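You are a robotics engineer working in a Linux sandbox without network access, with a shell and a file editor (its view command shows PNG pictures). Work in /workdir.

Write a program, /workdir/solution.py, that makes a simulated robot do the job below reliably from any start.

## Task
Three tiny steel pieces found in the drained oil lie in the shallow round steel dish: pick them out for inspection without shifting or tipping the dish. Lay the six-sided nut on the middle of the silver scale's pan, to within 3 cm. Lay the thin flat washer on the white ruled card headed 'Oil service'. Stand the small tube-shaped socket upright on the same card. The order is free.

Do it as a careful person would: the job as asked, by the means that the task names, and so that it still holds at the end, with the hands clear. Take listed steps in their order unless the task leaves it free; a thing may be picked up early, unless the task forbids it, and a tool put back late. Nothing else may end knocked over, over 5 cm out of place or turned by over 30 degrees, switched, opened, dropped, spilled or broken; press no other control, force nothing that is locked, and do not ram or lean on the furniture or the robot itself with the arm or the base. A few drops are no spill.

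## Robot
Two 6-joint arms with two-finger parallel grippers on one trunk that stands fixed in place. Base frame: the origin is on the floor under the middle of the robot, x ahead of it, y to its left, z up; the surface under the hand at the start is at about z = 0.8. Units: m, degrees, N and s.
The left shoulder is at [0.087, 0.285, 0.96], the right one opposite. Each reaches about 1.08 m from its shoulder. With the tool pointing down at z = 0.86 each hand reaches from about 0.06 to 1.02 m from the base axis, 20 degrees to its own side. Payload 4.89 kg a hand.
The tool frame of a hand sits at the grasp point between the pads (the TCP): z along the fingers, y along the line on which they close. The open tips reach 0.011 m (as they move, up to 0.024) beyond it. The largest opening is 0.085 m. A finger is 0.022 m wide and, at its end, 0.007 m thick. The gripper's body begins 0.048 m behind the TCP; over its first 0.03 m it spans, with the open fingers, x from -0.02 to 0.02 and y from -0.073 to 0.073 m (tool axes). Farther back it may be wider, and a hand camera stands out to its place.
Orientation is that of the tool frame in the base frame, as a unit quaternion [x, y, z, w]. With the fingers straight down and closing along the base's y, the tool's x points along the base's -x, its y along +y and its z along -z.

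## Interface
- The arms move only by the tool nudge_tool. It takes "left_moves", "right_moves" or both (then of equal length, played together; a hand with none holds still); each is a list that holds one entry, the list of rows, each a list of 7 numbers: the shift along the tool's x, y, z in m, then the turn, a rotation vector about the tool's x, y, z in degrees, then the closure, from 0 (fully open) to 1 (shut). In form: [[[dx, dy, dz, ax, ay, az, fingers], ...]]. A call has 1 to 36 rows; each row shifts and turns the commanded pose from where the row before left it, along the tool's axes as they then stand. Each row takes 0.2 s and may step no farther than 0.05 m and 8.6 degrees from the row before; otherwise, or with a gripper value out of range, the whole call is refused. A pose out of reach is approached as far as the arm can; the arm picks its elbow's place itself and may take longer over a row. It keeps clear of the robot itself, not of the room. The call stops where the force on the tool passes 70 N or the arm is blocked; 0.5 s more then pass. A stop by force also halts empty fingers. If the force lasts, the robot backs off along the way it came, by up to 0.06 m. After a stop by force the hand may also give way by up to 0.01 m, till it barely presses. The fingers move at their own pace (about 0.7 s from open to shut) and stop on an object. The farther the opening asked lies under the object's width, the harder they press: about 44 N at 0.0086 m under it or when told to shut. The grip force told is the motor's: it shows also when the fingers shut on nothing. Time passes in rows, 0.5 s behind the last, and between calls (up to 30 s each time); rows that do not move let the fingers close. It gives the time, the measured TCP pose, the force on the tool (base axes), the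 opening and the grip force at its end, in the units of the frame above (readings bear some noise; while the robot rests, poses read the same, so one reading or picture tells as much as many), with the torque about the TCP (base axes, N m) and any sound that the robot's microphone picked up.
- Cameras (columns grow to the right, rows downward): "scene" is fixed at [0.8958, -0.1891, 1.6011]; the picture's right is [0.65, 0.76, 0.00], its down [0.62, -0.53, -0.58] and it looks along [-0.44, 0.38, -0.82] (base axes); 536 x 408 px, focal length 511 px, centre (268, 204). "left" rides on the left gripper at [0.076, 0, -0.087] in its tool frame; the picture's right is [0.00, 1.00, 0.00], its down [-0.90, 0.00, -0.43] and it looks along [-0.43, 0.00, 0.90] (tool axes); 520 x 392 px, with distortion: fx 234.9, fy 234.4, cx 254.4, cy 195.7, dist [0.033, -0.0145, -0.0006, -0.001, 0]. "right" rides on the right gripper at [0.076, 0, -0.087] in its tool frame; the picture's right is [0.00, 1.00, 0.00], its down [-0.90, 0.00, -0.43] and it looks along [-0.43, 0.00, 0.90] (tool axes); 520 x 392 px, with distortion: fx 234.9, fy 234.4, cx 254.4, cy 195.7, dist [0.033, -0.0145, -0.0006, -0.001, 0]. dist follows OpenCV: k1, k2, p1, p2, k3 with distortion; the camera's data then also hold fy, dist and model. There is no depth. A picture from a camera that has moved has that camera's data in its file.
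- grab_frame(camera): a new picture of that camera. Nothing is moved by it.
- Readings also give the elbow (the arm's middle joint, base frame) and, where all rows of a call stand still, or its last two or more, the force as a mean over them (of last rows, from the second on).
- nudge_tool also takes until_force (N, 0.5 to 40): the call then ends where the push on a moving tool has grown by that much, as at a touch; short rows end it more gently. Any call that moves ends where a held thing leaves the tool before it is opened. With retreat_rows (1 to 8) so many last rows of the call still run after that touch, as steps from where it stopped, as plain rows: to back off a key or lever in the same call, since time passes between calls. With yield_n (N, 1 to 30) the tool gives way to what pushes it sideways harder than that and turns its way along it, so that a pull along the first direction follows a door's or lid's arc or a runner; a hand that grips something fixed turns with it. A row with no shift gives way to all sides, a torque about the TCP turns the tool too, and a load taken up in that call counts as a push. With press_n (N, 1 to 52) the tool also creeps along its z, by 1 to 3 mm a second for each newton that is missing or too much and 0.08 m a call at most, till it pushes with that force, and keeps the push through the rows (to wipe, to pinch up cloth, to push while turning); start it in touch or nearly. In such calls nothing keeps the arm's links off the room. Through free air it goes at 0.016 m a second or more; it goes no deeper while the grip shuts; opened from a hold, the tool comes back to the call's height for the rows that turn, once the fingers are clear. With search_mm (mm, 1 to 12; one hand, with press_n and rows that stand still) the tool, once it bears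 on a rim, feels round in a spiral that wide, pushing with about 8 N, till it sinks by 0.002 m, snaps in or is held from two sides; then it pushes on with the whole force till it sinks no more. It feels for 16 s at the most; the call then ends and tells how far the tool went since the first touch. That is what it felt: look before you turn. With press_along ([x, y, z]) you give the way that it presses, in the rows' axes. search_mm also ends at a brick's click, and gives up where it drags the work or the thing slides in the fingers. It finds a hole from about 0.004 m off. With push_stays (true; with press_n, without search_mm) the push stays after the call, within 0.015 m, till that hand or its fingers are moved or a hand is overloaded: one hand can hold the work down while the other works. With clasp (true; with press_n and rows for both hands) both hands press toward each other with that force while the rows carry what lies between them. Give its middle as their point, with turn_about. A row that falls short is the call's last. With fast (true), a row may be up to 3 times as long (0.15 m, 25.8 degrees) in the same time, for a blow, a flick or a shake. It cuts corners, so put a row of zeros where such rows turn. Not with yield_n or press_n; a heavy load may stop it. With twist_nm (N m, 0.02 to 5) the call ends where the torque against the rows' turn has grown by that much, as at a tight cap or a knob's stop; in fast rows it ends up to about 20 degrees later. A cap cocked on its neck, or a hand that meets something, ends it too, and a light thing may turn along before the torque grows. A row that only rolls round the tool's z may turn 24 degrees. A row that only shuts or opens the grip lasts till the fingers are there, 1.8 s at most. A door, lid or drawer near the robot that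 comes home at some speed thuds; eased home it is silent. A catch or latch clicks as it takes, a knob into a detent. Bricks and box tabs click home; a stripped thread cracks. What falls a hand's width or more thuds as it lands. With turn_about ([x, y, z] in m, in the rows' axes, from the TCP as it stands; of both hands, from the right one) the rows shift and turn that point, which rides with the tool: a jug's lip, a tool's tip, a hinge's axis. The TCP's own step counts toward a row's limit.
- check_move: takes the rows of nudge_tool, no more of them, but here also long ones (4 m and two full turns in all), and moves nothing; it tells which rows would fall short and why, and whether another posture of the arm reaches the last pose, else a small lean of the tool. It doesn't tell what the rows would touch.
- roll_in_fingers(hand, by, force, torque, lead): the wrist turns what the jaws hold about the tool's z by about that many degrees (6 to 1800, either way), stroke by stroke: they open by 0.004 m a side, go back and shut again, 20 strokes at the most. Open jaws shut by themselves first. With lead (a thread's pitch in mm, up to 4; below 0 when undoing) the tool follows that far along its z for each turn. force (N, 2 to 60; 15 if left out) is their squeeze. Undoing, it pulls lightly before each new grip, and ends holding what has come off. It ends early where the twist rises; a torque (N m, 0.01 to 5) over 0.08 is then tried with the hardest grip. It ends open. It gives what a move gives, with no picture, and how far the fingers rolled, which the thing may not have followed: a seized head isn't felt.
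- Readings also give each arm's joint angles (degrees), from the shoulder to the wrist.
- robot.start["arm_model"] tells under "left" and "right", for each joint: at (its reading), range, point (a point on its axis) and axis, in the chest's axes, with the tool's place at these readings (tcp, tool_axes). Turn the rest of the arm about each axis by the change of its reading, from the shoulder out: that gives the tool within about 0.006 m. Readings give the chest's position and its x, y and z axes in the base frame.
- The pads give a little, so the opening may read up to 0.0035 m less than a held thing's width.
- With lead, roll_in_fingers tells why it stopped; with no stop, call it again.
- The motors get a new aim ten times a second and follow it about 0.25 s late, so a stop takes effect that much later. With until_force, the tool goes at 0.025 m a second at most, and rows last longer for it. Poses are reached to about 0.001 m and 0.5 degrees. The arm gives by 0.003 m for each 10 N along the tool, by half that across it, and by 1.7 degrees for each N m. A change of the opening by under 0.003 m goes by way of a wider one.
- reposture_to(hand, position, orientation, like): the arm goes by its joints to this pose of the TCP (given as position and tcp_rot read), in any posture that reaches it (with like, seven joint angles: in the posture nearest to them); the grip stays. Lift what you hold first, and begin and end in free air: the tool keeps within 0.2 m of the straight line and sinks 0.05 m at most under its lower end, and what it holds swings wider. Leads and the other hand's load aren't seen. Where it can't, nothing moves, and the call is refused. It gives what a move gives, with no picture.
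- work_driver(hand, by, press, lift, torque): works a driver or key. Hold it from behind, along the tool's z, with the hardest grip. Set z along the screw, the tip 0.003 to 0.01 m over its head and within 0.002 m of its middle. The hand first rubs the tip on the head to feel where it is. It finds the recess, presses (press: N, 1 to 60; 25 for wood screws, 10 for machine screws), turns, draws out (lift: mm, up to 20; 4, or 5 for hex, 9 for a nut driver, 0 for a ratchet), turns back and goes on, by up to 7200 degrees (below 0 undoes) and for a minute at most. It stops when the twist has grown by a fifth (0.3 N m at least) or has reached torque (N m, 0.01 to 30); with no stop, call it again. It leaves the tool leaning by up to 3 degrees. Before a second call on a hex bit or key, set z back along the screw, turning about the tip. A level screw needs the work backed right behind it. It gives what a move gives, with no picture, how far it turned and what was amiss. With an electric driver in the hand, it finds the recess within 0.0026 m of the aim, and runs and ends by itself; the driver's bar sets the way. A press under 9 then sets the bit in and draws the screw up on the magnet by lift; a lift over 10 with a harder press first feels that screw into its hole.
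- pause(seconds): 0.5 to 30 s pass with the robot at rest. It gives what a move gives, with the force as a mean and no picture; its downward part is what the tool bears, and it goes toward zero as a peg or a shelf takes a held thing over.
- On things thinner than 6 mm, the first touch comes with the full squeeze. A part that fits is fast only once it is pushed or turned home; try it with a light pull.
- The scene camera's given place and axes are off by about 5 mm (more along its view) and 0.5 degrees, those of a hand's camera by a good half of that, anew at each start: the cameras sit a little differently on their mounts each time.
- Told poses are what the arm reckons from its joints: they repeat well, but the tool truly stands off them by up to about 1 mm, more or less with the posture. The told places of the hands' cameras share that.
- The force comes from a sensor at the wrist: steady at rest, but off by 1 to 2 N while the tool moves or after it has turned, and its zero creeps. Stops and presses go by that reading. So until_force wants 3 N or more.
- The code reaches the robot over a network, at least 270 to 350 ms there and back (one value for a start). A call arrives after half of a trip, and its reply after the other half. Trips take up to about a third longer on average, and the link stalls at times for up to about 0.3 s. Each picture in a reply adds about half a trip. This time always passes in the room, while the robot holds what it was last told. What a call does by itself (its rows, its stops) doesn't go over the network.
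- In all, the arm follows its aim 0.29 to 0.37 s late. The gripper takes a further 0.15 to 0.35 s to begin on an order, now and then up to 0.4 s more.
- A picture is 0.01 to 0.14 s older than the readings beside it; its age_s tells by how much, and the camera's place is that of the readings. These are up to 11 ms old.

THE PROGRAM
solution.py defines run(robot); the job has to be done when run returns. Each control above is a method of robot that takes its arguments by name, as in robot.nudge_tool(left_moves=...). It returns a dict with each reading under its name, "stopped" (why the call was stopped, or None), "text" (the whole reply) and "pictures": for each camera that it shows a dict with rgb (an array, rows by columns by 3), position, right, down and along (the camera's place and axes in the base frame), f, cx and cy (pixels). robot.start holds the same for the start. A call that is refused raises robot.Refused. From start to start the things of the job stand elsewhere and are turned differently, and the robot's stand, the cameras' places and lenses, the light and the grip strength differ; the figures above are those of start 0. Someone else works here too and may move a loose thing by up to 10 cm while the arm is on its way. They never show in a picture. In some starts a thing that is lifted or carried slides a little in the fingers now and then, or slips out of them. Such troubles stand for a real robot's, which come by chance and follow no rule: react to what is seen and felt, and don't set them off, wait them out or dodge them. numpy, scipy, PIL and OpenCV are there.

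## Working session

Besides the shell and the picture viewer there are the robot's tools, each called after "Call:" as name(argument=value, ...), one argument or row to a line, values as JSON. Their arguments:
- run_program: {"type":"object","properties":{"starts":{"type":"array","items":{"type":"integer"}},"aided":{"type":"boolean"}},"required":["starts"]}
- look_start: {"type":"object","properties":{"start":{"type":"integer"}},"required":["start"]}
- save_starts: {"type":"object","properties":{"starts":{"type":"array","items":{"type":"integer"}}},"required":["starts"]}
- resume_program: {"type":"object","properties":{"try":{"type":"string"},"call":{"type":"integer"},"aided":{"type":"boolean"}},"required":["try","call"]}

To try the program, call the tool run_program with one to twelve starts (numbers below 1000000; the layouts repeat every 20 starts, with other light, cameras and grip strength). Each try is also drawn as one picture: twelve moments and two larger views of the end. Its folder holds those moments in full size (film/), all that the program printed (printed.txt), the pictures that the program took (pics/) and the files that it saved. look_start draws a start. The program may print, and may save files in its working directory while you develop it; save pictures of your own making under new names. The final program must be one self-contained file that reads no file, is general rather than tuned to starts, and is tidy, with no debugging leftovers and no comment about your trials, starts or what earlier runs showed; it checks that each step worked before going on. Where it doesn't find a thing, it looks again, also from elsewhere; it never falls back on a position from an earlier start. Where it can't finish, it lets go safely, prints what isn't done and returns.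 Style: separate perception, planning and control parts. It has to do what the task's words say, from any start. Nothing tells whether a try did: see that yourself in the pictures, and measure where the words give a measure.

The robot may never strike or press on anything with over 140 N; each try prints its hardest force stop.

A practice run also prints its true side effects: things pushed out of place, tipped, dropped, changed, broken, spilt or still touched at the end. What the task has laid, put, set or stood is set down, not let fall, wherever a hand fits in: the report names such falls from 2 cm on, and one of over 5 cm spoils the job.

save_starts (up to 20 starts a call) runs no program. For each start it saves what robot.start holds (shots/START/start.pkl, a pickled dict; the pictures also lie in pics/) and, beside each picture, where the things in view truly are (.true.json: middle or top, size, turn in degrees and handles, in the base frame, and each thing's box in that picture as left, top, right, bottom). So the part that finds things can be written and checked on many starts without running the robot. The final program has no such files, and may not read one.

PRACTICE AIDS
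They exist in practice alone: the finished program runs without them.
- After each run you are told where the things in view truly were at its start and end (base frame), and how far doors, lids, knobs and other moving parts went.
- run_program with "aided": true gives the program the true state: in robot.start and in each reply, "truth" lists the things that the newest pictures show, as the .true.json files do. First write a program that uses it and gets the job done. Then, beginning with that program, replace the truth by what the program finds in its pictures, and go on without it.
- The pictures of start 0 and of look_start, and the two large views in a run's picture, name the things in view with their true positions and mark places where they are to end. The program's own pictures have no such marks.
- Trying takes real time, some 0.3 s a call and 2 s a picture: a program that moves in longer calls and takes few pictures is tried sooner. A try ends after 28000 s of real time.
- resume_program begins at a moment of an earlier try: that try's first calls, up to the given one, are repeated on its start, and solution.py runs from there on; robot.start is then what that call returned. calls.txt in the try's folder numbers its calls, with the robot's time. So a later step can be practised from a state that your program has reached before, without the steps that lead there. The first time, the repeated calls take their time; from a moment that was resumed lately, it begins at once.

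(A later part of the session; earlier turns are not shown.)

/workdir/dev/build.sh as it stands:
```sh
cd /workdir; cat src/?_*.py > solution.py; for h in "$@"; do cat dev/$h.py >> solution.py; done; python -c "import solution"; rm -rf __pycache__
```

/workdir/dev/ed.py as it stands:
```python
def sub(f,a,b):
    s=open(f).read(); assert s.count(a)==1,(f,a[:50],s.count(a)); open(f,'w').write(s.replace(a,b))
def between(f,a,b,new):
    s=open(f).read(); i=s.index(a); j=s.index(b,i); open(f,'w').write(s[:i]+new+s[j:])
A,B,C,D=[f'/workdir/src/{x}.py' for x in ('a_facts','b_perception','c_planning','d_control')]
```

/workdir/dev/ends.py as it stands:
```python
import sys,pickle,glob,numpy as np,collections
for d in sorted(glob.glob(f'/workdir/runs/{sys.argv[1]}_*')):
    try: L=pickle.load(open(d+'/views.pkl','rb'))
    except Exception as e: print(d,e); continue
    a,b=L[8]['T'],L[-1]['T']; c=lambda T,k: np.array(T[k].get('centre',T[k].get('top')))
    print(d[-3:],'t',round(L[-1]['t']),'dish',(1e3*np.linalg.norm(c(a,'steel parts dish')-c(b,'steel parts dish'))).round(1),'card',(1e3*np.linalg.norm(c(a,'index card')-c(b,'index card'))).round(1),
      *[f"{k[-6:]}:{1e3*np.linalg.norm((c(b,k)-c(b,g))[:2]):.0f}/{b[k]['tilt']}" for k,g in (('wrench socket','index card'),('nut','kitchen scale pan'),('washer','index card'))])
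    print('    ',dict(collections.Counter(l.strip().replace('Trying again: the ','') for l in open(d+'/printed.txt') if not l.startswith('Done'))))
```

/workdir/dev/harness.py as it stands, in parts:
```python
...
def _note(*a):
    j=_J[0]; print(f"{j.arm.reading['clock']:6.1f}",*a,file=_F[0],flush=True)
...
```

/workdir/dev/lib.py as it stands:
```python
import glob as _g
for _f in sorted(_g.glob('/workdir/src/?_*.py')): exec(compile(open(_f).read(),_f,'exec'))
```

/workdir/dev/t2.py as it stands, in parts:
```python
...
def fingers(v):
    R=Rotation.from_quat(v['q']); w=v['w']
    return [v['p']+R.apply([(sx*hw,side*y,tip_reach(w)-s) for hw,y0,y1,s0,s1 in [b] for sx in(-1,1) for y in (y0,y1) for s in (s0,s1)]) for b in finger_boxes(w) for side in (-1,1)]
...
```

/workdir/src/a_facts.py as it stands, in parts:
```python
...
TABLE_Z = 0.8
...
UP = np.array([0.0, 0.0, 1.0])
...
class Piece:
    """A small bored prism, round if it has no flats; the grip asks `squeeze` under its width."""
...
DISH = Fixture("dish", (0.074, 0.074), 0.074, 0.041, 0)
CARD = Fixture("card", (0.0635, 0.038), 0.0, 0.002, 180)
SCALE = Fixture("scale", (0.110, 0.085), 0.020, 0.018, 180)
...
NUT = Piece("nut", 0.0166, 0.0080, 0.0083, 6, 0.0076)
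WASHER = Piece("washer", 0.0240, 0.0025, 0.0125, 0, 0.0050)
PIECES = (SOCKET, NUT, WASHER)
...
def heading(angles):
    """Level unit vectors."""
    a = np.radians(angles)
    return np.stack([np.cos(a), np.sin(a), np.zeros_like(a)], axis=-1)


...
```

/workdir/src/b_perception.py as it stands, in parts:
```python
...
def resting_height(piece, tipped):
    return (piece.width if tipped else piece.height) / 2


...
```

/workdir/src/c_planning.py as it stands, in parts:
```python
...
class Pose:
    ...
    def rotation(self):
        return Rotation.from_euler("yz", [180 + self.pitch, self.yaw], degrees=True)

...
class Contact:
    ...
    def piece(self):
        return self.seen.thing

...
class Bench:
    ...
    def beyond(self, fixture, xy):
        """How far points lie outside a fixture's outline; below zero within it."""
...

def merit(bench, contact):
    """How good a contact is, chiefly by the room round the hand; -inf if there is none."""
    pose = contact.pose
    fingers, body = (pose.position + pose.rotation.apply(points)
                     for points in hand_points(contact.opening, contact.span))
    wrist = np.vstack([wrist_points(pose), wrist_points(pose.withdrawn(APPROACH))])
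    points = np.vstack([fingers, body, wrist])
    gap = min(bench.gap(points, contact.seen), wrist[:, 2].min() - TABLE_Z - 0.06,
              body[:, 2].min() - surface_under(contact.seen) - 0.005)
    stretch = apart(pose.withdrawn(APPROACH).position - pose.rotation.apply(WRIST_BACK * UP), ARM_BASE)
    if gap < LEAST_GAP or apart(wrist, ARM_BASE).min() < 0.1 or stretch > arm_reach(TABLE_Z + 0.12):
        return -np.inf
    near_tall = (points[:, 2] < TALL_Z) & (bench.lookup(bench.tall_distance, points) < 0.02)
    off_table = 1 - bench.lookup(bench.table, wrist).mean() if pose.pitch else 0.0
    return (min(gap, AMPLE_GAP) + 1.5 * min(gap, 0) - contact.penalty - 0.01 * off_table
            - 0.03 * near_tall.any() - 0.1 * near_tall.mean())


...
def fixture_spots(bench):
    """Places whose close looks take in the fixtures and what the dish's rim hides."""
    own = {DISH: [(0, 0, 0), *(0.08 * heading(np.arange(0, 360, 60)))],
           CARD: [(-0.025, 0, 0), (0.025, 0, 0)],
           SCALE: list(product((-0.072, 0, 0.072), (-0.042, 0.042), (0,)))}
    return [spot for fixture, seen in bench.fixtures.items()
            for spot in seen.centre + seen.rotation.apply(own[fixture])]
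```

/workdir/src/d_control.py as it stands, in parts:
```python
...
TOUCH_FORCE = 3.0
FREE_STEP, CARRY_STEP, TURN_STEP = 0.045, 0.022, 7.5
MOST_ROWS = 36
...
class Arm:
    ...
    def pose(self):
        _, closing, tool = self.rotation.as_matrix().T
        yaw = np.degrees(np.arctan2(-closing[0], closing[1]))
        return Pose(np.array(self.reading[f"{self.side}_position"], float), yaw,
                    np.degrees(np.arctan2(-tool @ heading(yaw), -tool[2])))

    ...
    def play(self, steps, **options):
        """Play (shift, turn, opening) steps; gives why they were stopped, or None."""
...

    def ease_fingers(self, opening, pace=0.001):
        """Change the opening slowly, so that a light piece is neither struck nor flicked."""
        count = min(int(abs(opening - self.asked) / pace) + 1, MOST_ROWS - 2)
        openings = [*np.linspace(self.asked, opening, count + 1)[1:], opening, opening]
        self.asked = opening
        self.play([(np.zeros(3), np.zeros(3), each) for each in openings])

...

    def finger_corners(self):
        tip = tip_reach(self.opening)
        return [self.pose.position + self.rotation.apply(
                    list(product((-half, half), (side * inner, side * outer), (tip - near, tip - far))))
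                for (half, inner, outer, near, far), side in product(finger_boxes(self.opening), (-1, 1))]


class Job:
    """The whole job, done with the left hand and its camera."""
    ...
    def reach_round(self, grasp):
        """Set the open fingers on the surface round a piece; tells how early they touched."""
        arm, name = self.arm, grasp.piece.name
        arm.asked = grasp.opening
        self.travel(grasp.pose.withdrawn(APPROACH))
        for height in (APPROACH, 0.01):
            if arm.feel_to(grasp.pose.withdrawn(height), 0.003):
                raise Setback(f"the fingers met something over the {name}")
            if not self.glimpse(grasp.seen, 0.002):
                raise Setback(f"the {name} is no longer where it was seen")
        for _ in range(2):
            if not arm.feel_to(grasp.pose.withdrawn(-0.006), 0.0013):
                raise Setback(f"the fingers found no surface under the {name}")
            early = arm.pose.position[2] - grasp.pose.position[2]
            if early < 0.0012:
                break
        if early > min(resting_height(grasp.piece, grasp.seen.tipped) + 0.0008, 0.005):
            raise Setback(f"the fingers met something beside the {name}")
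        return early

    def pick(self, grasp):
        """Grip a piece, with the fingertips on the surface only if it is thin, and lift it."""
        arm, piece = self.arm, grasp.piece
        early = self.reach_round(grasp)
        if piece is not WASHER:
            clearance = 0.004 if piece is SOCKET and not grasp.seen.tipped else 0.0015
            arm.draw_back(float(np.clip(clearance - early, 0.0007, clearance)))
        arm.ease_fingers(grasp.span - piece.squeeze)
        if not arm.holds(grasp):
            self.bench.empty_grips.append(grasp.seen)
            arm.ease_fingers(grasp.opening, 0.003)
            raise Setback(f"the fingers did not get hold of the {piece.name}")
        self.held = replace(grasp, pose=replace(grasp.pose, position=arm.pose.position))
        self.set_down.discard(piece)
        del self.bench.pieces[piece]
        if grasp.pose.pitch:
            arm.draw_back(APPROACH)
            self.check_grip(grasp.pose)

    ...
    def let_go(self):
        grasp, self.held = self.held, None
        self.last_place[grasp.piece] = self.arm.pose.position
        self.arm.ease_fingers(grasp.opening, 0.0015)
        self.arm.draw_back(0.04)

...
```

```bash
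cd /workdir && python - <<'EOF'
import sys; sys.path.insert(0,'dev')
from ed import *
sub(A,'WASHER = Piece("washer", 0.0240, 0.0025, 0.0125, 0, 0.0050)','WASHER = Piece("washer", 0.0240, 0.0025, 0.0125, 0, 0.0035)')
between(D,'    def ease_fingers','    def finger_corners','''    def ease_fingers(self, opening, sink=0.0):
        """Sink the hand, then change the opening in the least steps that the gripper follows."""
        count = max(int(abs(opening - self.asked) / FINGER_STEP), 1)
        openings = [*np.linspace(self.asked, opening, count + 1)[1:], opening, opening]
        steps = [(self.rotation.inv().apply(-sink * UP), np.zeros(3), self.asked)]
        steps += [(np.zeros(3), np.zeros(3), each) for each in openings]
        self.asked = opening
        if self.play(steps):
            self.play(steps[-3:])

    def holds(self, grasp):
        return -min(0.6 * grasp.piece.squeeze, 0.0045) < self.opening - grasp.span < 0.004

''')
sub(D,'FREE_STEP, CARRY_STEP, TURN_STEP = 0.045, 0.022, 7.5','FREE_STEP, CARRY_STEP, TURN_STEP, FINGER_STEP = 0.045, 0.022, 7.5, 0.0037')
sub(D,'''        if early > min(resting_height(grasp.piece, grasp.seen.tipped) + 0.0008, 0.005):
''','''        beside_card = 0 < self.bench.beyond(CARD, grasp.seen.centre) < 0.03
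        middle = resting_height(grasp.piece, grasp.seen.tipped)
        if early > min(middle + 0.0008 + CARD.height * beside_card, 0.005):
''')
sub(D,'''        arm.ease_fingers(grasp.span - piece.squeeze)
''','''        arm.ease_fingers(grasp.span - piece.squeeze, 0.0008 if piece is WASHER else 0.0)
''')
sub(D,'arm.ease_fingers(grasp.opening, 0.003)','arm.ease_fingers(grasp.opening)')
sub(D,'self.arm.ease_fingers(grasp.opening, 0.0015)','self.arm.ease_fingers(grasp.opening)')
sub(C,'''def merit(bench, contact):''','''def lost_bite(bench, contact, fingers):
    """How much of the washer's edge the pads miss where the fingertips stand on the card."""
    centre, radius = contact.seen.centre, WASHER.width / 2
    off_card = bench.beyond(CARD, centre)
    tips = fingers[fingers[:, 2] < TABLE_Z + CARD.height]
    if contact.piece is not WASHER or off_card < 0 or all(bench.beyond(CARD, tips) > 0.001):
        return 0.0
    gripped = centre + radius * heading(contact.pose.yaw + np.array([-90, 90]))
    share = bench.beyond(CARD, gripped).max() / (radius + off_card) if off_card < radius else 1
    return CARD.height * share


def merit(bench, contact):''')
sub(C,'''            - 0.03 * near_tall.any() - 0.1 * near_tall.mean())''','''            - 0.03 * near_tall.any() - 0.1 * near_tall.mean()
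            - 15 * lost_bite(bench, contact, fingers))''')
between(C,'    """Places whose close looks take in the fixtures','    return [spot for fixture','''    """Places whose close looks take in the fixtures and what lies tight beside them."""
    own = {DISH: [(0, 0, 0), *(0.08 * heading(np.arange(0, 360, 60)))],
           CARD: list(product((-0.04, 0.04), (-0.025, 0.025), (0,))),
           SCALE: list(product((-0.1, -0.033, 0.033, 0.1), (-0.07, 0, 0.07), (0,)))}
''')
EOF
sh dev/build.sh; cat dev/t6.py dev/t8.py
```

```text
from lib import *
import pickle,sys
def load(d): return pickle.load(open(f'/workdir/runs/{d}/views.pkl','rb'))
def fc(v):
    tip=tip_reach(v['w']); R=Rotation.from_quat(v['q'])
    return [v['p']+R.apply(list(product((-h,h),(s*i,s*o),(tip-n,tip-f)))) for (h,i,o,n,f),s in product(finger_boxes(v['w']),(-1,1))]
def mkv(v,mount=None): return View(v['pic'],v['mount'] if mount is None else mount,fc(v)) if v['cam']=='left' else View(v['pic'])
FX={'dish':DISH,'card':CARD,'scale':SCALE}
def mkb(v):
    b=Bench(); b.fixtures={FX[k]:Sighting(FX[k],c,y,1) for k,(c,y) in v['fix'].items()}; return b
if __name__=='__main__':
    L=load(sys.argv[1])
    for i,v in enumerate(L): print(i,v['tag'],v['cam'],round(v['t'],1),np.round(v['p'],3),v['held'])
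from t6 import *
import time
L=load('006_start38'); b=mkb(L[20])
for v in L:
    if v['cam']=='left' and v['p'][2]>1.02: b.add_overview(mkv(v,L[-1]['mount']))
c=b.fixtures[DISH].centre; rng=np.random.default_rng(0)
for pc,tp in ((SOCKET,0),(SOCKET,1),(NUT,0),(NUT,1),(WASHER,0)):
  o=[]
  for r in (0.02,0.035,0.045,0.0615-pc.width/2,0.0655+pc.width/2,0.085,0.1,0.12):
    n=0;t=time.time()
    for k in range(12):
        a=rng.uniform(0,360); p=c+r*heading(a); yaw=rng.uniform(0,360)
        if pc is SOCKET and tp and .05<r<.08: yaw=a+90+180*(k%2)
        s=Sighting(pc,at_height(p,b.ground(p)+resting_height(pc,tp)),yaw,1,bool(tp))
        n+=(lambda g: (g is not None)+100*bool(g and g.turn))(plan_grasp(b,s))
    o.append(f'{r:.3f}:{n}')
  print(pc.name,tp,*o,round((time.time()-t)/12,2))
```

```bash
cd /workdir && cat > dev/edge.py <<'EOF'

# dev only: set a piece down on the card's edge first, and let the program recover it
MOST_TRIES=40
_PLAN={'washer':[0.001,0.003,0.005,0.007,0.010,0.014,-0.003],'nut':[0.002,0.006],'socket':[0.002,0.006]}
_goal_spots=goal_spots; _NOW=[None]
def goal_spots(bench,piece):
    if _NOW[0] is None: return _goal_spots(bench,piece)
    card=bench.fixtures[CARD]; away=heading(card.yaw); away*=np.copysign(1,away@(card.centre-bench.fixtures[DISH].centre))
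    side=np.cross(UP,away)*(1 if len(_PLAN[piece.name])%2 else -1)
    return [(card.centre-0.03*away+(0.038+_NOW[0])*side,0.0)]
def _deliver(self,_f=Job.deliver):
    p=_PLAN[self.held.piece.name]; _NOW[0]=p.pop(0) if p else None; _note('PUT',self.held.piece.name,_NOW[0])
    try: _f(self)
    finally: _NOW[0]=None
Job.deliver=_deliver
EOF
sh dev/build.sh harness edge
```

```text
(no output)
```

Call:
run_program(
  starts=[14,17,27],
  aided=true,
)

```text
start 14: the program ran to its end; ended at 1447 s after 690 calls; force stops 0; side effects: jug was pushed out of place; picture: runs/016_start14/film.png
truly, at the start (base frame, m): nut middle [0.53, 0.017, 0.818], turned -90.0 degrees; kitchen scale pan top [0.788, 0.192, 0.818], turned -90.0 degrees; washer middle [0.55, 0.067, 0.815], turned -90.0 degrees; index card middle [0.568, 0.276, 0.801], turned 75.0 degrees; wrench socket middle [0.5, 0.057, 0.828], turned -90.0 degrees; steel parts dish middle [0.53, 0.042, 0.821], turned -90.0 degrees; measuring jug middle [0.77, 0.413, 0.872], turned 110.0 degrees; short tape strip middle [0.737, -0.21, 0.868], turned -93.0 degrees; long tape strip middle [0.788, -0.202, 0.868], turned -93.0 degrees; taped engine oil bottle middle [0.795, -0.183, 0.835], turned -93.0 degrees; kinked tape strip middle [0.812, -0.212, 0.867], turned -93.0 degrees; kitchen scale tare button middle [0.684, 0.137, 0.819], slid to -0.0 (shut 0.0, open 0.002); kitchen scale middle [0.77, 0.192, 0.809], turned -90.0 degrees; oil type note middle [0.711, -0.284, 0.8], its own corners [[0.689, -0.236, 0.8], [0.688, -0.332, 0.802], [0.733, -0.333, 0.8], [0.734, -0.237, 0.8]], 100% lying open; long funnel middle [0.784, -0.308, 0.824], turned 118.0 degrees; oil bottle cap middle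 [0.907, -0.174, 0.835], turned -93.0 degrees
truly, at the end (base frame, m): nut middle [0.788, 0.191, 0.822], turned -180.0 degrees; kitchen scale pan top [0.788, 0.192, 0.818], turned -90.0 degrees; washer middle [0.565, 0.23, 0.803], turned -109.0 degrees; index card middle [0.575, 0.25, 0.801], turned 64.0 degrees; wrench socket middle [0.575, 0.294, 0.816], turned 59.0 degrees; steel parts dish middle [0.53, 0.042, 0.821], turned -90.0 degrees; kitchen scale tare button middle [0.684, 0.137, 0.819], slid to -0.0 (shut 0.0, open 0.002); kitchen scale middle [0.77, 0.192, 0.809], turned -90.0 degrees; measuring jug middle [0.795, 0.516, 0.872], turned 84.0 degrees; oil type note middle [0.711, -0.284, 0.8], its own corners [[0.689, -0.236, 0.8], [0.688, -0.332, 0.802], [0.733, -0.333, 0.8], [0.734, -0.237, 0.8]], 100% lying open
truly, parts that move: kitchen scale tare button slides from 0 (shut) to 2 (open) mm: -0 at the start, -0 to -0 on the way, -0 at the end
Trying again: the washer slipped out of the fingers.
Trying again: the hand did not arrive (stopped in row 7 (left hand): the arm was blocked (forearm on something outside); the commanded pose is now the measured one).
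Trying again: the washer slipped out of the fingers.
Trying again: the washer slipped out of the fingers.
Trying again: the washer slipped out of the fingers.
Trying again: the washer slipped out of the fingers.
Trying again: the washer slipped out of the fingers.
Done: the socket on the card.
Done: the nut on the scale.
Done: the washer on the card.

start 17: the program ran to its end; ended at 946 s after 421 calls; force stops 0; side effects: pressed on wallx- with the arm or base; picture: runs/016_start17/film.png
truly, at the start (base frame, m): nut middle [0.53, -0.009, 0.818], turned -90.0 degrees; kitchen scale pan top [0.788, 0.166, 0.818], turned -90.0 degrees; washer middle [0.55, 0.041, 0.815], turned -90.0 degrees; index card middle [0.55, 0.283, 0.801], turned 158.0 degrees; wrench socket middle [0.5, 0.031, 0.828], turned -90.0 degrees; steel parts dish middle [0.53, 0.016, 0.821], turned -90.0 degrees; short tape strip middle [0.737, -0.26, 0.868], turned -93.0 degrees; taped engine oil bottle middle [0.795, -0.233, 0.835], turned -93.0 degrees; long tape strip middle [0.788, -0.252, 0.868], turned -93.0 degrees; kinked tape strip middle [0.812, -0.262, 0.867], turned -93.0 degrees; oil type note middle [0.711, -0.334, 0.8], its own corners [[0.689, -0.286, 0.8], [0.688, -0.382, 0.802], [0.733, -0.383, 0.8], [0.734, -0.287, 0.8]], 100% lying open; kitchen scale tare button middle [0.684, 0.111, 0.819], slid to -0.0 (shut 0.0, open 0.002); measuring jug middle [0.77, 0.386, 0.872], turned 110.0 degrees; long funnel middle [0.784, -0.358, 0.824], turned 118.0 degrees; kitchen scale middle [0.77, 0.166, 0.809], turned -90.0 degrees; oil bottle cap middle [0.907, -0.224, 0.835], turned -93.0 degrees
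truly, at the end (base frame, m): nut middle [0.79, 0.166, 0.822], turned 0.0 degrees; kitchen scale pan top [0.788, 0.166, 0.818], turned -90.0 degrees; washer middle [0.57, 0.277, 0.803], turned -37.0 degrees; index card middle [0.55, 0.288, 0.801], turned 158.0 degrees; wrench socket middle [0.532, 0.295, 0.816], turned -46.0 degrees; steel parts dish middle [0.53, 0.016, 0.821], turned -90.0 degrees; measuring jug middle [0.77, 0.386, 0.872], turned 110.0 degrees; kitchen scale tare button middle [0.684, 0.111, 0.819], slid to -0.0 (shut 0.0, open 0.002); kitchen scale middle [0.77, 0.166, 0.809], turned -90.0 degrees; oil type note middle [0.711, -0.334, 0.8], its own corners [[0.689, -0.286, 0.8], [0.688, -0.382, 0.802], [0.733, -0.383, 0.8], [0.734, -0.287, 0.8]], 100% lying open; short tape strip middle [0.737, -0.26, 0.868], turned -93.0 degrees
truly, parts that move: kitchen scale tare button slides from 0 (shut) to 2 (open) mm: -0 at the start, -0 to -0 on the way, -0 at the end
Trying again: the hand did not arrive (stopped in row 12 (left hand): the arm was blocked (forearm on something outside); the commanded pose is now the measured one).
Trying again: the hand did not arrive (stopped in row 12 (left hand): the arm was blocked (forearm on something outside); the commanded pose is now the measured one).
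Trying again: the hand did not arrive (stopped in row 14 (left hand): the arm was blocked (forearm on something outside); the commanded pose is now the measured one).
Trying again: the hand did not arrive (stopped in row 10 (left hand): the arm was blocked (forearm on something outside); the commanded pose is now the measured one).
Done: the socket on the card.
Done: the nut on the scale.
Done: the washer on the card.

start 27: the program ran to its end; ended at 704 s after 335 calls; force stops 0; side effects: none; picture: runs/016_start27/film.png
truly, at the start (base frame, m): nut middle [0.495, 0.075, 0.818], turned -90.0 degrees; kitchen scale pan top [0.753, 0.25, 0.818], turned -90.0 degrees; washer middle [0.515, 0.125, 0.815], turned -90.0 degrees; index card middle [0.459, 0.343, 0.801], turned 169.0 degrees; wrench socket middle [0.465, 0.115, 0.828], turned -90.0 degrees; steel parts dish middle [0.495, 0.1, 0.821], turned -90.0 degrees; short tape strip middle [0.737, -0.21, 0.868], turned -93.0 degrees; measuring jug middle [0.735, 0.47, 0.872], turned 110.0 degrees; kitchen scale tare button middle [0.649, 0.195, 0.819], slid to -0.0 (shut 0.0, open 0.002); taped engine oil bottle middle [0.795, -0.183, 0.835], turned -93.0 degrees; long tape strip middle [0.788, -0.202, 0.868], turned -93.0 degrees; kinked tape strip middle [0.812, -0.212, 0.867], turned -93.0 degrees; oil type note middle [0.711, -0.284, 0.8], its own corners [[0.689, -0.236, 0.8], [0.688, -0.332, 0.802], [0.733, -0.333, 0.8], [0.734, -0.237, 0.8]], 100% lying open; kitchen scale middle [0.735, 0.25, 0.809], turned -90.0 degrees; long funnel middle [0.784, -0.308, 0.824], turned 118.0 degrees; oil bottle cap middle [0.907, -0.174, 0.835], turned -93.0 degrees
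truly, at the end (base frame, m): nut middle [0.751, 0.249, 0.822], turned -120.0 degrees; kitchen scale pan top [0.753, 0.25, 0.818], turned -90.0 degrees; washer middle [0.48, 0.339, 0.803], turned -105.0 degrees; index card middle [0.462, 0.344, 0.801], turned 169.0 degrees; wrench socket middle [0.443, 0.365, 0.816], turned -52.0 degrees; steel parts dish middle [0.495, 0.1, 0.821], turned -90.0 degrees; kitchen scale tare button middle [0.649, 0.195, 0.819], slid to -0.0 (shut 0.0, open 0.002); measuring jug middle [0.735, 0.47, 0.872], turned 110.0 degrees; kitchen scale middle [0.735, 0.25, 0.809], turned -90.0 degrees; oil type note middle [0.711, -0.284, 0.8], its own corners [[0.689, -0.236, 0.8], [0.688, -0.332, 0.802], [0.733, -0.333, 0.8], [0.734, -0.237, 0.8]], 100% lying open
truly, parts that move: kitchen scale tare button slides from 0 (shut) to 2 (open) mm: -0 at the start, -0 to -0 on the way, -0 at the end
Trying again: the washer slipped out of the fingers.
Trying again: the washer slipped out of the fingers.
Trying again: the washer slipped out of the fingers.
Done: the socket on the card.
Done: the nut on the scale.
Done: the washer on the card.
```

```bash
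cd /workdir && python dev/ends.py 016; grep -hE 'PUT|!!|plan_grasp' runs/016_start14/log.txt | cut -c1-150
```

```text
t14 t 1440 dish 0.0 card 26.9 socket:44/0 nut:1/0 washer:22/0
     {'washer slipped out of the fingers.': 6, 'hand did not arrive (stopped in row 7 (left hand): the arm was blocked (forearm on something outside); the commanded pose is now the measured one).': 1}
t17 t 940 dish 0.0 card 5.0 socket:19/0 nut:2/0 washer:23/0
     {'hand did not arrive (stopped in row 12 (left hand): the arm was blocked (forearm on something outside); the commanded pose is now the measured one).': 2, 'hand did not arrive (stopped in row 14 (left hand): the arm was blocked (forearm on something outside); the commanded pose is now the measured one).': 1, 'hand did not arrive (stopped in row 10 (left hand): the arm was blocked (forearm on something outside); the commanded pose is now the measured one).': 1}
t27 t 698 dish 0.0 card 3.2 socket:28/0 nut:2/0 washer:19/0
     {'washer slipped out of the fingers.': 3}
  38.4 plan_grasp -> C(P([0.5004 0.0563 0.8377],-10,0),span0.0166,play0.011,turn0.0,off0.000,r0.031)
  59.4 PUT socket 0.002
  97.2 plan_grasp -> C(P([0.4858 0.2668 0.8259],-36,-32),span0.0166,play0.011,turn90.0,off0.012,r0.218)
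 120.8 PUT socket 0.006
 152.7 plan_grasp -> C(P([0.6088 0.236  0.8237],0,0),span0.0166,play0.011,turn0.0,off0.000,r0.208)
 175.1 PUT socket None
 201.8 plan_grasp -> C(P([0.5304 0.0163 0.8377],87,0),span0.0166,play0.011,turn0.0,off0.000,r0.028)
 220.1 PUT nut 0.002
 271.1 plan_grasp -> C(P([0.521  0.2565 0.8237],-2,0),span0.0166,play0.011,turn0.0,off0.000,r0.213)
 291.6 PUT nut 0.006
 317.4 plan_grasp -> C(P([0.6059 0.2339 0.8237],2,0),span0.0166,play0.011,turn0.0,off0.000,r0.205)
 337.9 PUT nut None
 365.9 plan_grasp -> C(P([0.5506 0.066  0.8371],40,0),span0.0240,play0.011,turn0.0,off0.000,r0.031)
 383.5 PUT washer 0.001
 411.6 plan_grasp -> C(P([0.5996 0.2352 0.8231],-10,0),span0.0240,play0.011,turn0.0,off0.000,r0.204)
 431.2 PUT washer 0.003
 433.6 deliver !! the washer slipped out of the fingers
 757.4 survey !! the hand did not arrive (stopped in row 7 (left hand): the arm was blocked (forearm on something outside); the commanded pose is now 
 767.1 plan_grasp -> C(P([0.6193 0.2835 0.8237],6,0),span0.0166,play0.011,turn0.0,off0.000,r0.256)
 787.4 PUT socket None
 787.4 plan_grasp -> C(P([0.5919 0.2966 0.8257],0,50),span0.0166,play0.011,turn-90.0,off0.018,r0.257)
 814.0 plan_grasp -> C(P([0.5909 0.297  0.8257],3,50),span0.0166,play0.011,turn-90.0,off0.018,r0.256)
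 840.3 PUT socket None
 871.3 plan_grasp -> C(P([0.5436 0.2544 0.8251],0,0),span0.0240,play0.011,turn0.0,off0.000,r0.211)
 889.1 PUT washer 0.005
 916.7 plan_grasp -> C(P([0.6065 0.2346 0.8255],-10,30),span0.0240,play0.011,turn0.0,off0.004,r0.205)
 937.9 PUT washer 0.007
 949.6 lower !! the washer slipped out of the fingers
 949.6 deliver !! the washer slipped out of the fingers
 963.2 plan_grasp -> C(P([0.5136 0.2498 0.8251],-10,15),span0.0240,play0.011,turn0.0,off0.002,r0.206)
 986.6 pick !! the washer slipped out of the fingers
1022.3 plan_grasp -> C(P([0.5245 0.247  0.8241],-20,45),span0.0240,play0.011,turn0.0,off0.010,r0.207)
1046.2 PUT washer 0.01
1077.5 plan_grasp -> C(P([0.6103 0.2323 0.8251],-10,-15),span0.0240,play0.011,turn0.0,off0.002,r0.205)
1100.2 pick !! the washer slipped out of the fingers
1146.8 plan_grasp -> C(P([0.605  0.2332 0.8251],-10,15),span0.0240,play0.011,turn0.0,off0.002,r0.204)
1169.4 pick !! the washer slipped out of the fingers
1181.7 plan_grasp -> C(P([0.5271 0.2996 0.8259],4,-32),span0.0166,play0.011,turn90.0,off0.012,r0.257)
1205.6 PUT socket None
1270.9 plan_grasp -> C(P([0.6175 0.2288 0.8241],-10,45),span0.0240,play0.011,turn0.0,off0.010,r0.203)
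1294.3 PUT washer 0.014
1296.5 deliver !! the washer slipped out of the fingers
1310.0 plan_grasp -> C(P([0.641  0.235  0.8231],0,0),span0.0240,play0.011,turn0.0,off0.004,r0.224)
1327.3 PUT washer -0.003
1375.5 plan_grasp -> C(P([0.5939 0.2071 0.8251],0,0),span0.0240,play0.011,turn0.0,off0.000,r0.176)
1393.0 PUT washer None
```

```bash
cd /workdir && grep -hE -B3 'did not arrive' runs/016_start17/log.txt runs/016_start14/log.txt | cut -c1-170; echo; grep -hE -B3 -A2 'MOVED (measuring jug|index card)' runs/016_start14/log.txt | cut -c1-170
```

```text
 745.2 survey [0.536  0.3224 0.8103] 0.0 1.0 -> .
 745.2 plan_grasp -> C(P([0.5365 0.3349 0.8279],-92,-32),span0.0166,play0.011,turn90.0,off0.012,r0.304)
 745.2       mv 14 [0.5345, 0.3262, 0.922] [-1.5, -3.3, 2.2] 0.0279 0.1 stopped in row 12 (left hand): the arm was blocked (forearm 
 750.8 pick !! the hand did not arrive (stopped in row 12 (left hand): the arm was blocked (forearm on something outside); the commanded pose is now the measured one)
--
 761.0 survey [0.5362 0.3227 0.8103] -20.0 1.0 -> .
 761.0 plan_grasp -> C(P([0.5366 0.3405 0.8257],87,50),span0.0166,play0.011,turn-90.0,off0.018,r0.304)
 761.0       mv 18 [0.5379, 0.3811, 0.9196] [1.4, 3.0, -3.2] 0.0276 0.0 stopped in row 12 (left hand): the arm was blocked (forearm 
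 766.1 pick !! the hand did not arrive (stopped in row 12 (left hand): the arm was blocked (forearm on something outside); the commanded pose is now the measured one)
--
 775.8 survey [0.5357 0.323  0.8103] 20.0 1.0 -> .
 775.8 plan_grasp -> C(P([0.536  0.3345 0.8279],-90,-32),span0.0166,play0.011,turn90.0,off0.012,r0.303)
 775.8       mv 16 [0.535, 0.3542, 0.9203] [-1.4, -3.4, 2.5] 0.0272 0.0 stopped in row 14 (left hand): the arm was blocked (forearm 
 781.1 pick !! the hand did not arrive (stopped in row 14 (left hand): the arm was blocked (forearm on something outside); the commanded pose is now the measured one)
--
 791.6 survey [0.536  0.3223 0.8103] 0.0 1.0 -> .
 791.6 plan_grasp -> C(P([0.5365 0.3403 0.8257],88,50),span0.0166,play0.011,turn-90.0,off0.018,r0.304)
 791.6       mv 16 [0.5373, 0.3817, 0.9203] [1.3, 3.0, -3.6] 0.0272 0.0 stopped in row 10 (left hand): the arm was blocked (forearm 
 796.0 pick !! the hand did not arrive (stopped in row 10 (left hand): the arm was blocked (forearm on something outside); the commanded pose is now the measured one)
--
 752.7 survey [0.636 0.284] 20.0 1.0 -> .
 752.7   MOVED measuring jug [0.782, 0.49, 0.872] [0.795, 0.516, 0.872] 0
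 752.7       mv 10 [0.6711, 0.4692, 0.8788] [0.0, -1.0, -2.6] 0.0848 0.0 stopped in row 7 (left hand): the arm was blocked (forearm o
 757.4 survey !! the hand did not arrive (stopped in row 7 (left hand): the arm was blocked (forearm on something outside); the commanded pose is now the measured one)

 120.8 plan_release -> C(P([0.6225 0.2349 0.8295],0,58),span0.0166,play0.011,turn90.0,off0.019,r0.205)
 120.8       mv 27 [0.6222, 0.235, 0.8695] [2.3, -1.9, -1.3] 0.0163 41.3  [-0.0202  0.     -0.0135] 0
 127.3       mv 16 [0.6225, 0.2353, 0.8353] [-0.1, 0.3, -0.3] 0.0163 41.9  [-0.0195 -0.0003 -0.0133] 0
 131.6   MOVED index card [0.568, 0.276, 0.801] [0.569, 0.276, 0.809] 14
 131.6       mv 13 [0.6229, 0.2352, 0.8285] [-0.5, 0.2, 0.5] 0.0163 42.2 stopped in row 8 (left hand): the force on the tool changed  [-0.0199 -0.0002 -0.0135] 0
 134.2 lower P([0.6225 0.2349 0.8295],0,58) -> True
 134.2   MOVED index card [0.569, 0.276, 0.809] [0.568, 0.276, 0.801] 0
 134.2       mv 8 [0.6229, 0.2352, 0.8286] [0.2, 0.6, -0.4] 0.0271 0.1 
 137.3       mv 10 [0.6802, 0.2355, 0.8682] [-0.3, 0.1, -0.2] 0.0271 0.1 
--
 160.5 glimpse <socket [0.61   0.2355 0.814 ] y0 s0.34 err[ 5.  -0.5 -1. ] tilt13>
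 160.5       mv 11 [0.6088, 0.2354, 0.8334] [-0.6, 0.0, -0.1] 0.0276 0.0 
 164.4 glimpse <socket [0.6103 0.236  0.814 ] y0 s0.37 err[ 5.3  0.  -1. ] tilt13>
 164.4   MOVED index card [0.568, 0.276, 0.801] [0.569, 0.276, 0.809] 14
 164.4   MOVED wrench socket [0.605, 0.236, 0.815] [0.603, 0.234, 0.815] 6
 164.4       mv 15 [0.6088, 0.2353, 0.8256] [0.3, -0.5, 1.1] 0.0276 0.4 stopped in row 10 (left hand): the force on the tool changed
 167.9       mv 9 [0.6091, 0.2355, 0.8254] [0.6, 0.1, 1.4] 0.0276 0.0 stopped in row 4 (left hand): the force on the tool changed 
 169.7   MOVED index card [0.569, 0.276, 0.809] [0.567, 0.276, 0.801] 0
 169.7   MOVED wrench socket [0.603, 0.234, 0.815] [0.605, 0.236, 0.815] 12
 169.7       mv 3 [0.6088, 0.2359, 0.8271] [0.2, 0.5, -0.1] 0.0276 0.1 
--
 291.6 plan_release -> C(P([0.6035 0.2349 0.8296],0,0),span0.0166,play0.011,turn0.0,off0.000,r0.205)
 291.6       mv 8 [0.6031, 0.2358, 0.869] [-0.9, 0.1, -1.1] 0.0163 41.2  [-0.0001  0.0002 -0.022 ] 12
 294.3       mv 16 [0.6038, 0.2342, 0.8355] [0.3, 0.1, 0.7] 0.0163 41.2  [ 0.0002 -0.0002 -0.0215] 11
 299.1   MOVED index card [0.567, 0.276, 0.801] [0.568, 0.276, 0.809] 14
 299.1   MOVED wrench socket [0.57, 0.297, 0.816] [0.619, 0.284, 0.808] 90
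 299.1       mv 13 [0.6036, 0.2348, 0.8281] [0.2, 0.0, 0.4] 0.0163 41.3 stopped in row 9 (left hand): the force on the tool changed  [ 0.0004  0.0002 -0.0221] 11
 301.8 lower P([0.6035 0.2349 0.8296],0,0) -> True
 301.8   MOVED index card [0.568, 0.276, 0.809] [0.567, 0.276, 0.801] 0
 301.8       mv 8 [0.6036, 0.2349, 0.8281] [-0.2, -0.3, -0.3] 0.0271 0.1 
 304.6       mv 7 [0.6033, 0.235, 0.8681] [-0.1, -0.2, -0.5] 0.0271 0.0 
--
 324.5 glimpse <nut [0.6061 0.2337 0.804 ] y0 s0.39 err[ 1.1 -1.3 -1. ] tilt8>
 324.5       mv 11 [0.6061, 0.2339, 0.8347] [-0.4, 0.0, 0.7] 0.0271 0.0 
 328.5 glimpse <nut [0.6062 0.2337 0.804 ] y-2 s0.40 err[ 1.2 -1.3 -1. ] tilt8>
 328.5   MOVED index card [0.567, 0.276, 0.801] [0.568, 0.276, 0.809] 14
 328.5       mv 16 [0.6066, 0.2338, 0.826] [1.0, -0.3, 0.7] 0.0276 0.1 stopped in row 10 (left hand): the force on the tool changed
 332.1       mv 9 [0.6059, 0.2338, 0.8262] [-0.5, -0.4, 1.1] 0.0276 0.2 stopped in row 3 (left hand): the force on the tool changed 
--
 337.9 pick -> None
 337.9 PUT nut None
 337.9 plan_release -> C(P([0.7893 0.1906 0.8446],0,0),span0.0166,play0.011,turn0.0,off0.000,r0.299)
 337.9   MOVED index card [0.568, 0.276, 0.808] [0.567, 0.276, 0.801] 0
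 337.9       mv 12 [0.7886, 0.1893, 0.8846] [-0.4, 0.2, -0.5] 0.0161 41.8  [-0.0006  0.0007 -0.0226] 0
 341.4       mv 16 [0.7892, 0.1907, 0.852] [0.1, -0.4, 0.4] 0.0161 41.6  [-0.0012  0.0003 -0.023 ] 1
--
 625.1 best_arrangement -> 
 625.1 survey [0.5288 0.044  0.841 ] 20.0 1.0 -> .
 625.1       mv 10 [0.8076, 0.2715, 0.9984] [-0.4, -0.6, -2.4] 0.0848 0.2 
 628.9   MOVED measuring jug [0.77, 0.413, 0.872] [0.778, 0.501, 0.877] 9
 628.9       mv 10 [0.8254, 0.2677, 0.8779] [-0.1, -0.7, -1.3] 0.0848 0.1 
 632.6   MOVED measuring jug [0.778, 0.501, 0.877] [0.782, 0.49, 0.872] 0
 632.6       mv 10 [0.8357, 0.2389, 0.8786] [0.5, 0.0, 0.7] 0.0848 0.0 
 636.3 best_arrangement -> 
--
 749.1       mv 10 [0.6458, 0.3205, 0.8783] [0.4, -0.6, -2.7] 0.0848 0.0 
 752.7 best_arrangement -> <socket [0.6195 0.2835 0.8083] y6 s0.22 TIPPED err[ 0.5 -0.5  0.3] tilt91>
 752.7 survey [0.636 0.284] 20.0 1.0 -> .
 752.7   MOVED measuring jug [0.782, 0.49, 0.872] [0.795, 0.516, 0.872] 0
 752.7       mv 10 [0.6711, 0.4692, 0.8788] [0.0, -1.0, -2.6] 0.0848 0.0 stopped in row 7 (left hand): the arm was blocked (forearm o
 757.4 survey !! the hand did not arrive (stopped in row 7 (left hand): the arm was blocked (forearm on something outside); the commanded pose is now the measured one)
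--
 937.9 plan_release -> C(P([0.5219 0.258  0.8287],0,30),span0.0240,play0.011,turn0.0,off0.004,r0.214)
 937.9       mv 20 [0.5214, 0.2588, 0.8688] [0.1, 0.8, -0.4] 0.0232 13.2  [-0.0064  0.0002 -0.0248] 6
 942.9       mv 16 [0.5227, 0.2573, 0.8336] [0.0, -1.3, 0.0] 0.0232 13.2  [-0.0067  0.0007 -0.0246] 6
 947.2   MOVED index card [0.566, 0.274, 0.801] [0.565, 0.274, 0.809] 14
 947.2   MOVED wrench socket [0.574, 0.298, 0.816] [0.54, 0.299, 0.81] 99
 947.2       mv 12 [0.523, 0.2576, 0.8299] [-0.9, 1.8, 6.0] 0.0196 8.0 stopped in row 8 (left hand): the force on the tool changed  [-0.008  -0.0006 -0.0269] 8
 949.6 lower !! the washer slipped out of the fingers
 949.6 deliver !! the washer slipped out of the fingers
 949.6   MOVED washer [0.515, 0.257, 0.803] [0.515, 0.25, 0.803] 6
 949.6   MOVED index card [0.565, 0.274, 0.809] [0.571, 0.254, 0.801] 0
 949.6       mv 8 [0.5428, 0.2573, 0.8764] [-0.3, 0.9, -1.2] 0.0208 0.1 
 952.2       mv 13 [0.5534, 0.236, 0.8773] [-0.7, 1.5, 1.2] 0.0852 0.1 
--
 971.2 glimpse <washer [0.5159 0.2495 0.8012] y0 s0.73 err[ 0.9 -0.5 -1.8] tilt6>
 971.2       mv 11 [0.5163, 0.249, 0.8357] [0.5, 0.5, 0.7] 0.0352 0.1 
 975.3 glimpse <washer [0.5156 0.2495 0.8012] y0 s0.70 err[ 0.6 -0.5 -1.8] tilt6>
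 975.3   MOVED index card [0.571, 0.254, 0.801] [0.57, 0.254, 0.809] 14
 975.3       mv 16 [0.5133, 0.2496, 0.8256] [-1.2, -0.2, 0.5] 0.0352 0.0 stopped in row 12 (left hand): the force on the tool changed
 979.4   MOVED index card [0.57, 0.254, 0.809] [0.572, 0.254, 0.801] 0
 979.4       mv 6 [0.514, 0.2499, 0.8263] [-1.4, -0.3, 6.0] 0.024 14.7 
 983.0       mv 6 [0.5166, 0.2491, 0.8345] [-0.5, -0.5, -0.6] 0.0196 0.0 stopped in row 4 (left hand): the held thing left the tool;  [-0.0016  0.0019 -0.0335] 0
--
1088.5 glimpse <washer [0.6096 0.2325 0.8012] y0 s0.43 err[ 2.6 -0.5 -1.8] tilt0>
1088.5       mv 15 [0.6099, 0.2325, 0.8277] [0.6, 0.7, 1.0] 0.0352 0.3 stopped in row 10 (left hand): the force on the tool changed
1092.1       mv 9 [0.6099, 0.2326, 0.8279] [0.2, 0.8, 0.1] 0.0352 0.6 stopped in row 3 (left hand): the force on the tool changed 
1093.7   MOVED index card [0.575, 0.254, 0.801] [0.575, 0.251, 0.801] 1
1093.7       mv 6 [0.6098, 0.2327, 0.8284] [-0.2, 0.4, 4.1] 0.024 12.0 
1096.5       mv 6 [0.6058, 0.2342, 0.8419] [0.3, -0.2, 0.0] 0.0199 0.1 stopped in row 4 (left hand): the held thing left the tool;  [ 0.0002 -0.0012 -0.0389] 0
--
1153.1 glimpse <washer [0.6053 0.2323 0.8012] y0 s0.47 err[-0.7 -0.7 -1.8] tilt0>
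1153.1       mv 11 [0.6073, 0.2325, 0.8352] [0.4, 0.4, -0.6] 0.0352 0.1 
1157.0 glimpse <washer [0.6073 0.2325 0.8012] y0 s0.52 err[ 1.3 -0.5 -1.8] tilt0>
1157.0   MOVED index card [0.574, 0.251, 0.801] [0.575, 0.251, 0.807] 11
1157.0   MOVED wrench socket [0.54, 0.298, 0.808] [0.539, 0.301, 0.808] 90
1157.0       mv 15 [0.6053, 0.233, 0.8272] [0.4, -0.5, -0.1] 0.0352 0.1 stopped in row 10 (left hand): the force on the tool changed
1160.7       mv 9 [0.6055, 0.2329, 0.8268] [0.5, 0.2, 0.8] 0.0352 0.1 stopped in row 4 (left hand): the force on the tool changed 
1162.5       mv 6 [0.606, 0.2335, 0.8279] [0.6, 1.9, 4.9] 0.0228 6.0 
1165.6   MOVED index card [0.575, 0.25, 0.809] [0.575, 0.251, 0.801] 0
1165.6       mv 6 [0.6074, 0.2327, 0.8341] [0.8, 0.0, -0.7] 0.0208 0.2 stopped in row 4 (left hand): the held thing left the tool;  [-0.0004 -0.0017 -0.0301] 0
1167.1       mv 6 [0.6152, 0.232, 0.8641] [-0.3, -0.4, -0.4] 0.0208 0.0  [-0.0082 -0.001  -0.0601] 0
--
1283.2 glimpse <washer [0.6071 0.2308 0.8012] y0 s0.40 err[ 0.1 -0.2 -1.8] tilt0>
1283.2       mv 19 [0.6183, 0.2284, 0.8266] [0.1, 0.5, 1.6] 0.0352 0.0 stopped in row 12 (left hand): the force on the tool changed
1287.2       mv 11 [0.6184, 0.2284, 0.8265] [-1.1, 0.5, 1.8] 0.0352 0.7 stopped in row 4 (left hand): the force on the tool changed 
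1288.9   MOVED index card [0.575, 0.251, 0.801] [0.576, 0.25, 0.807] 11
1288.9   MOVED wrench socket [0.574, 0.296, 0.816] [0.578, 0.293, 0.826] 11
1288.9       mv 6 [0.6195, 0.2288, 0.8259] [0.1, 0.9, 3.0] 0.0232 8.8 
1291.6   MOVED index card [0.576, 0.25, 0.807] [0.575, 0.251, 0.801] 0
1291.6   MOVED wrench socket [0.578, 0.293, 0.826] [0.574, 0.295, 0.816] 0
1291.6       mv 8 [0.6545, 0.2224, 0.8612] [-1.2, 0.2, -0.3] 0.0232 9.2  [-0.0125  0.0016 -0.0232] 9
```

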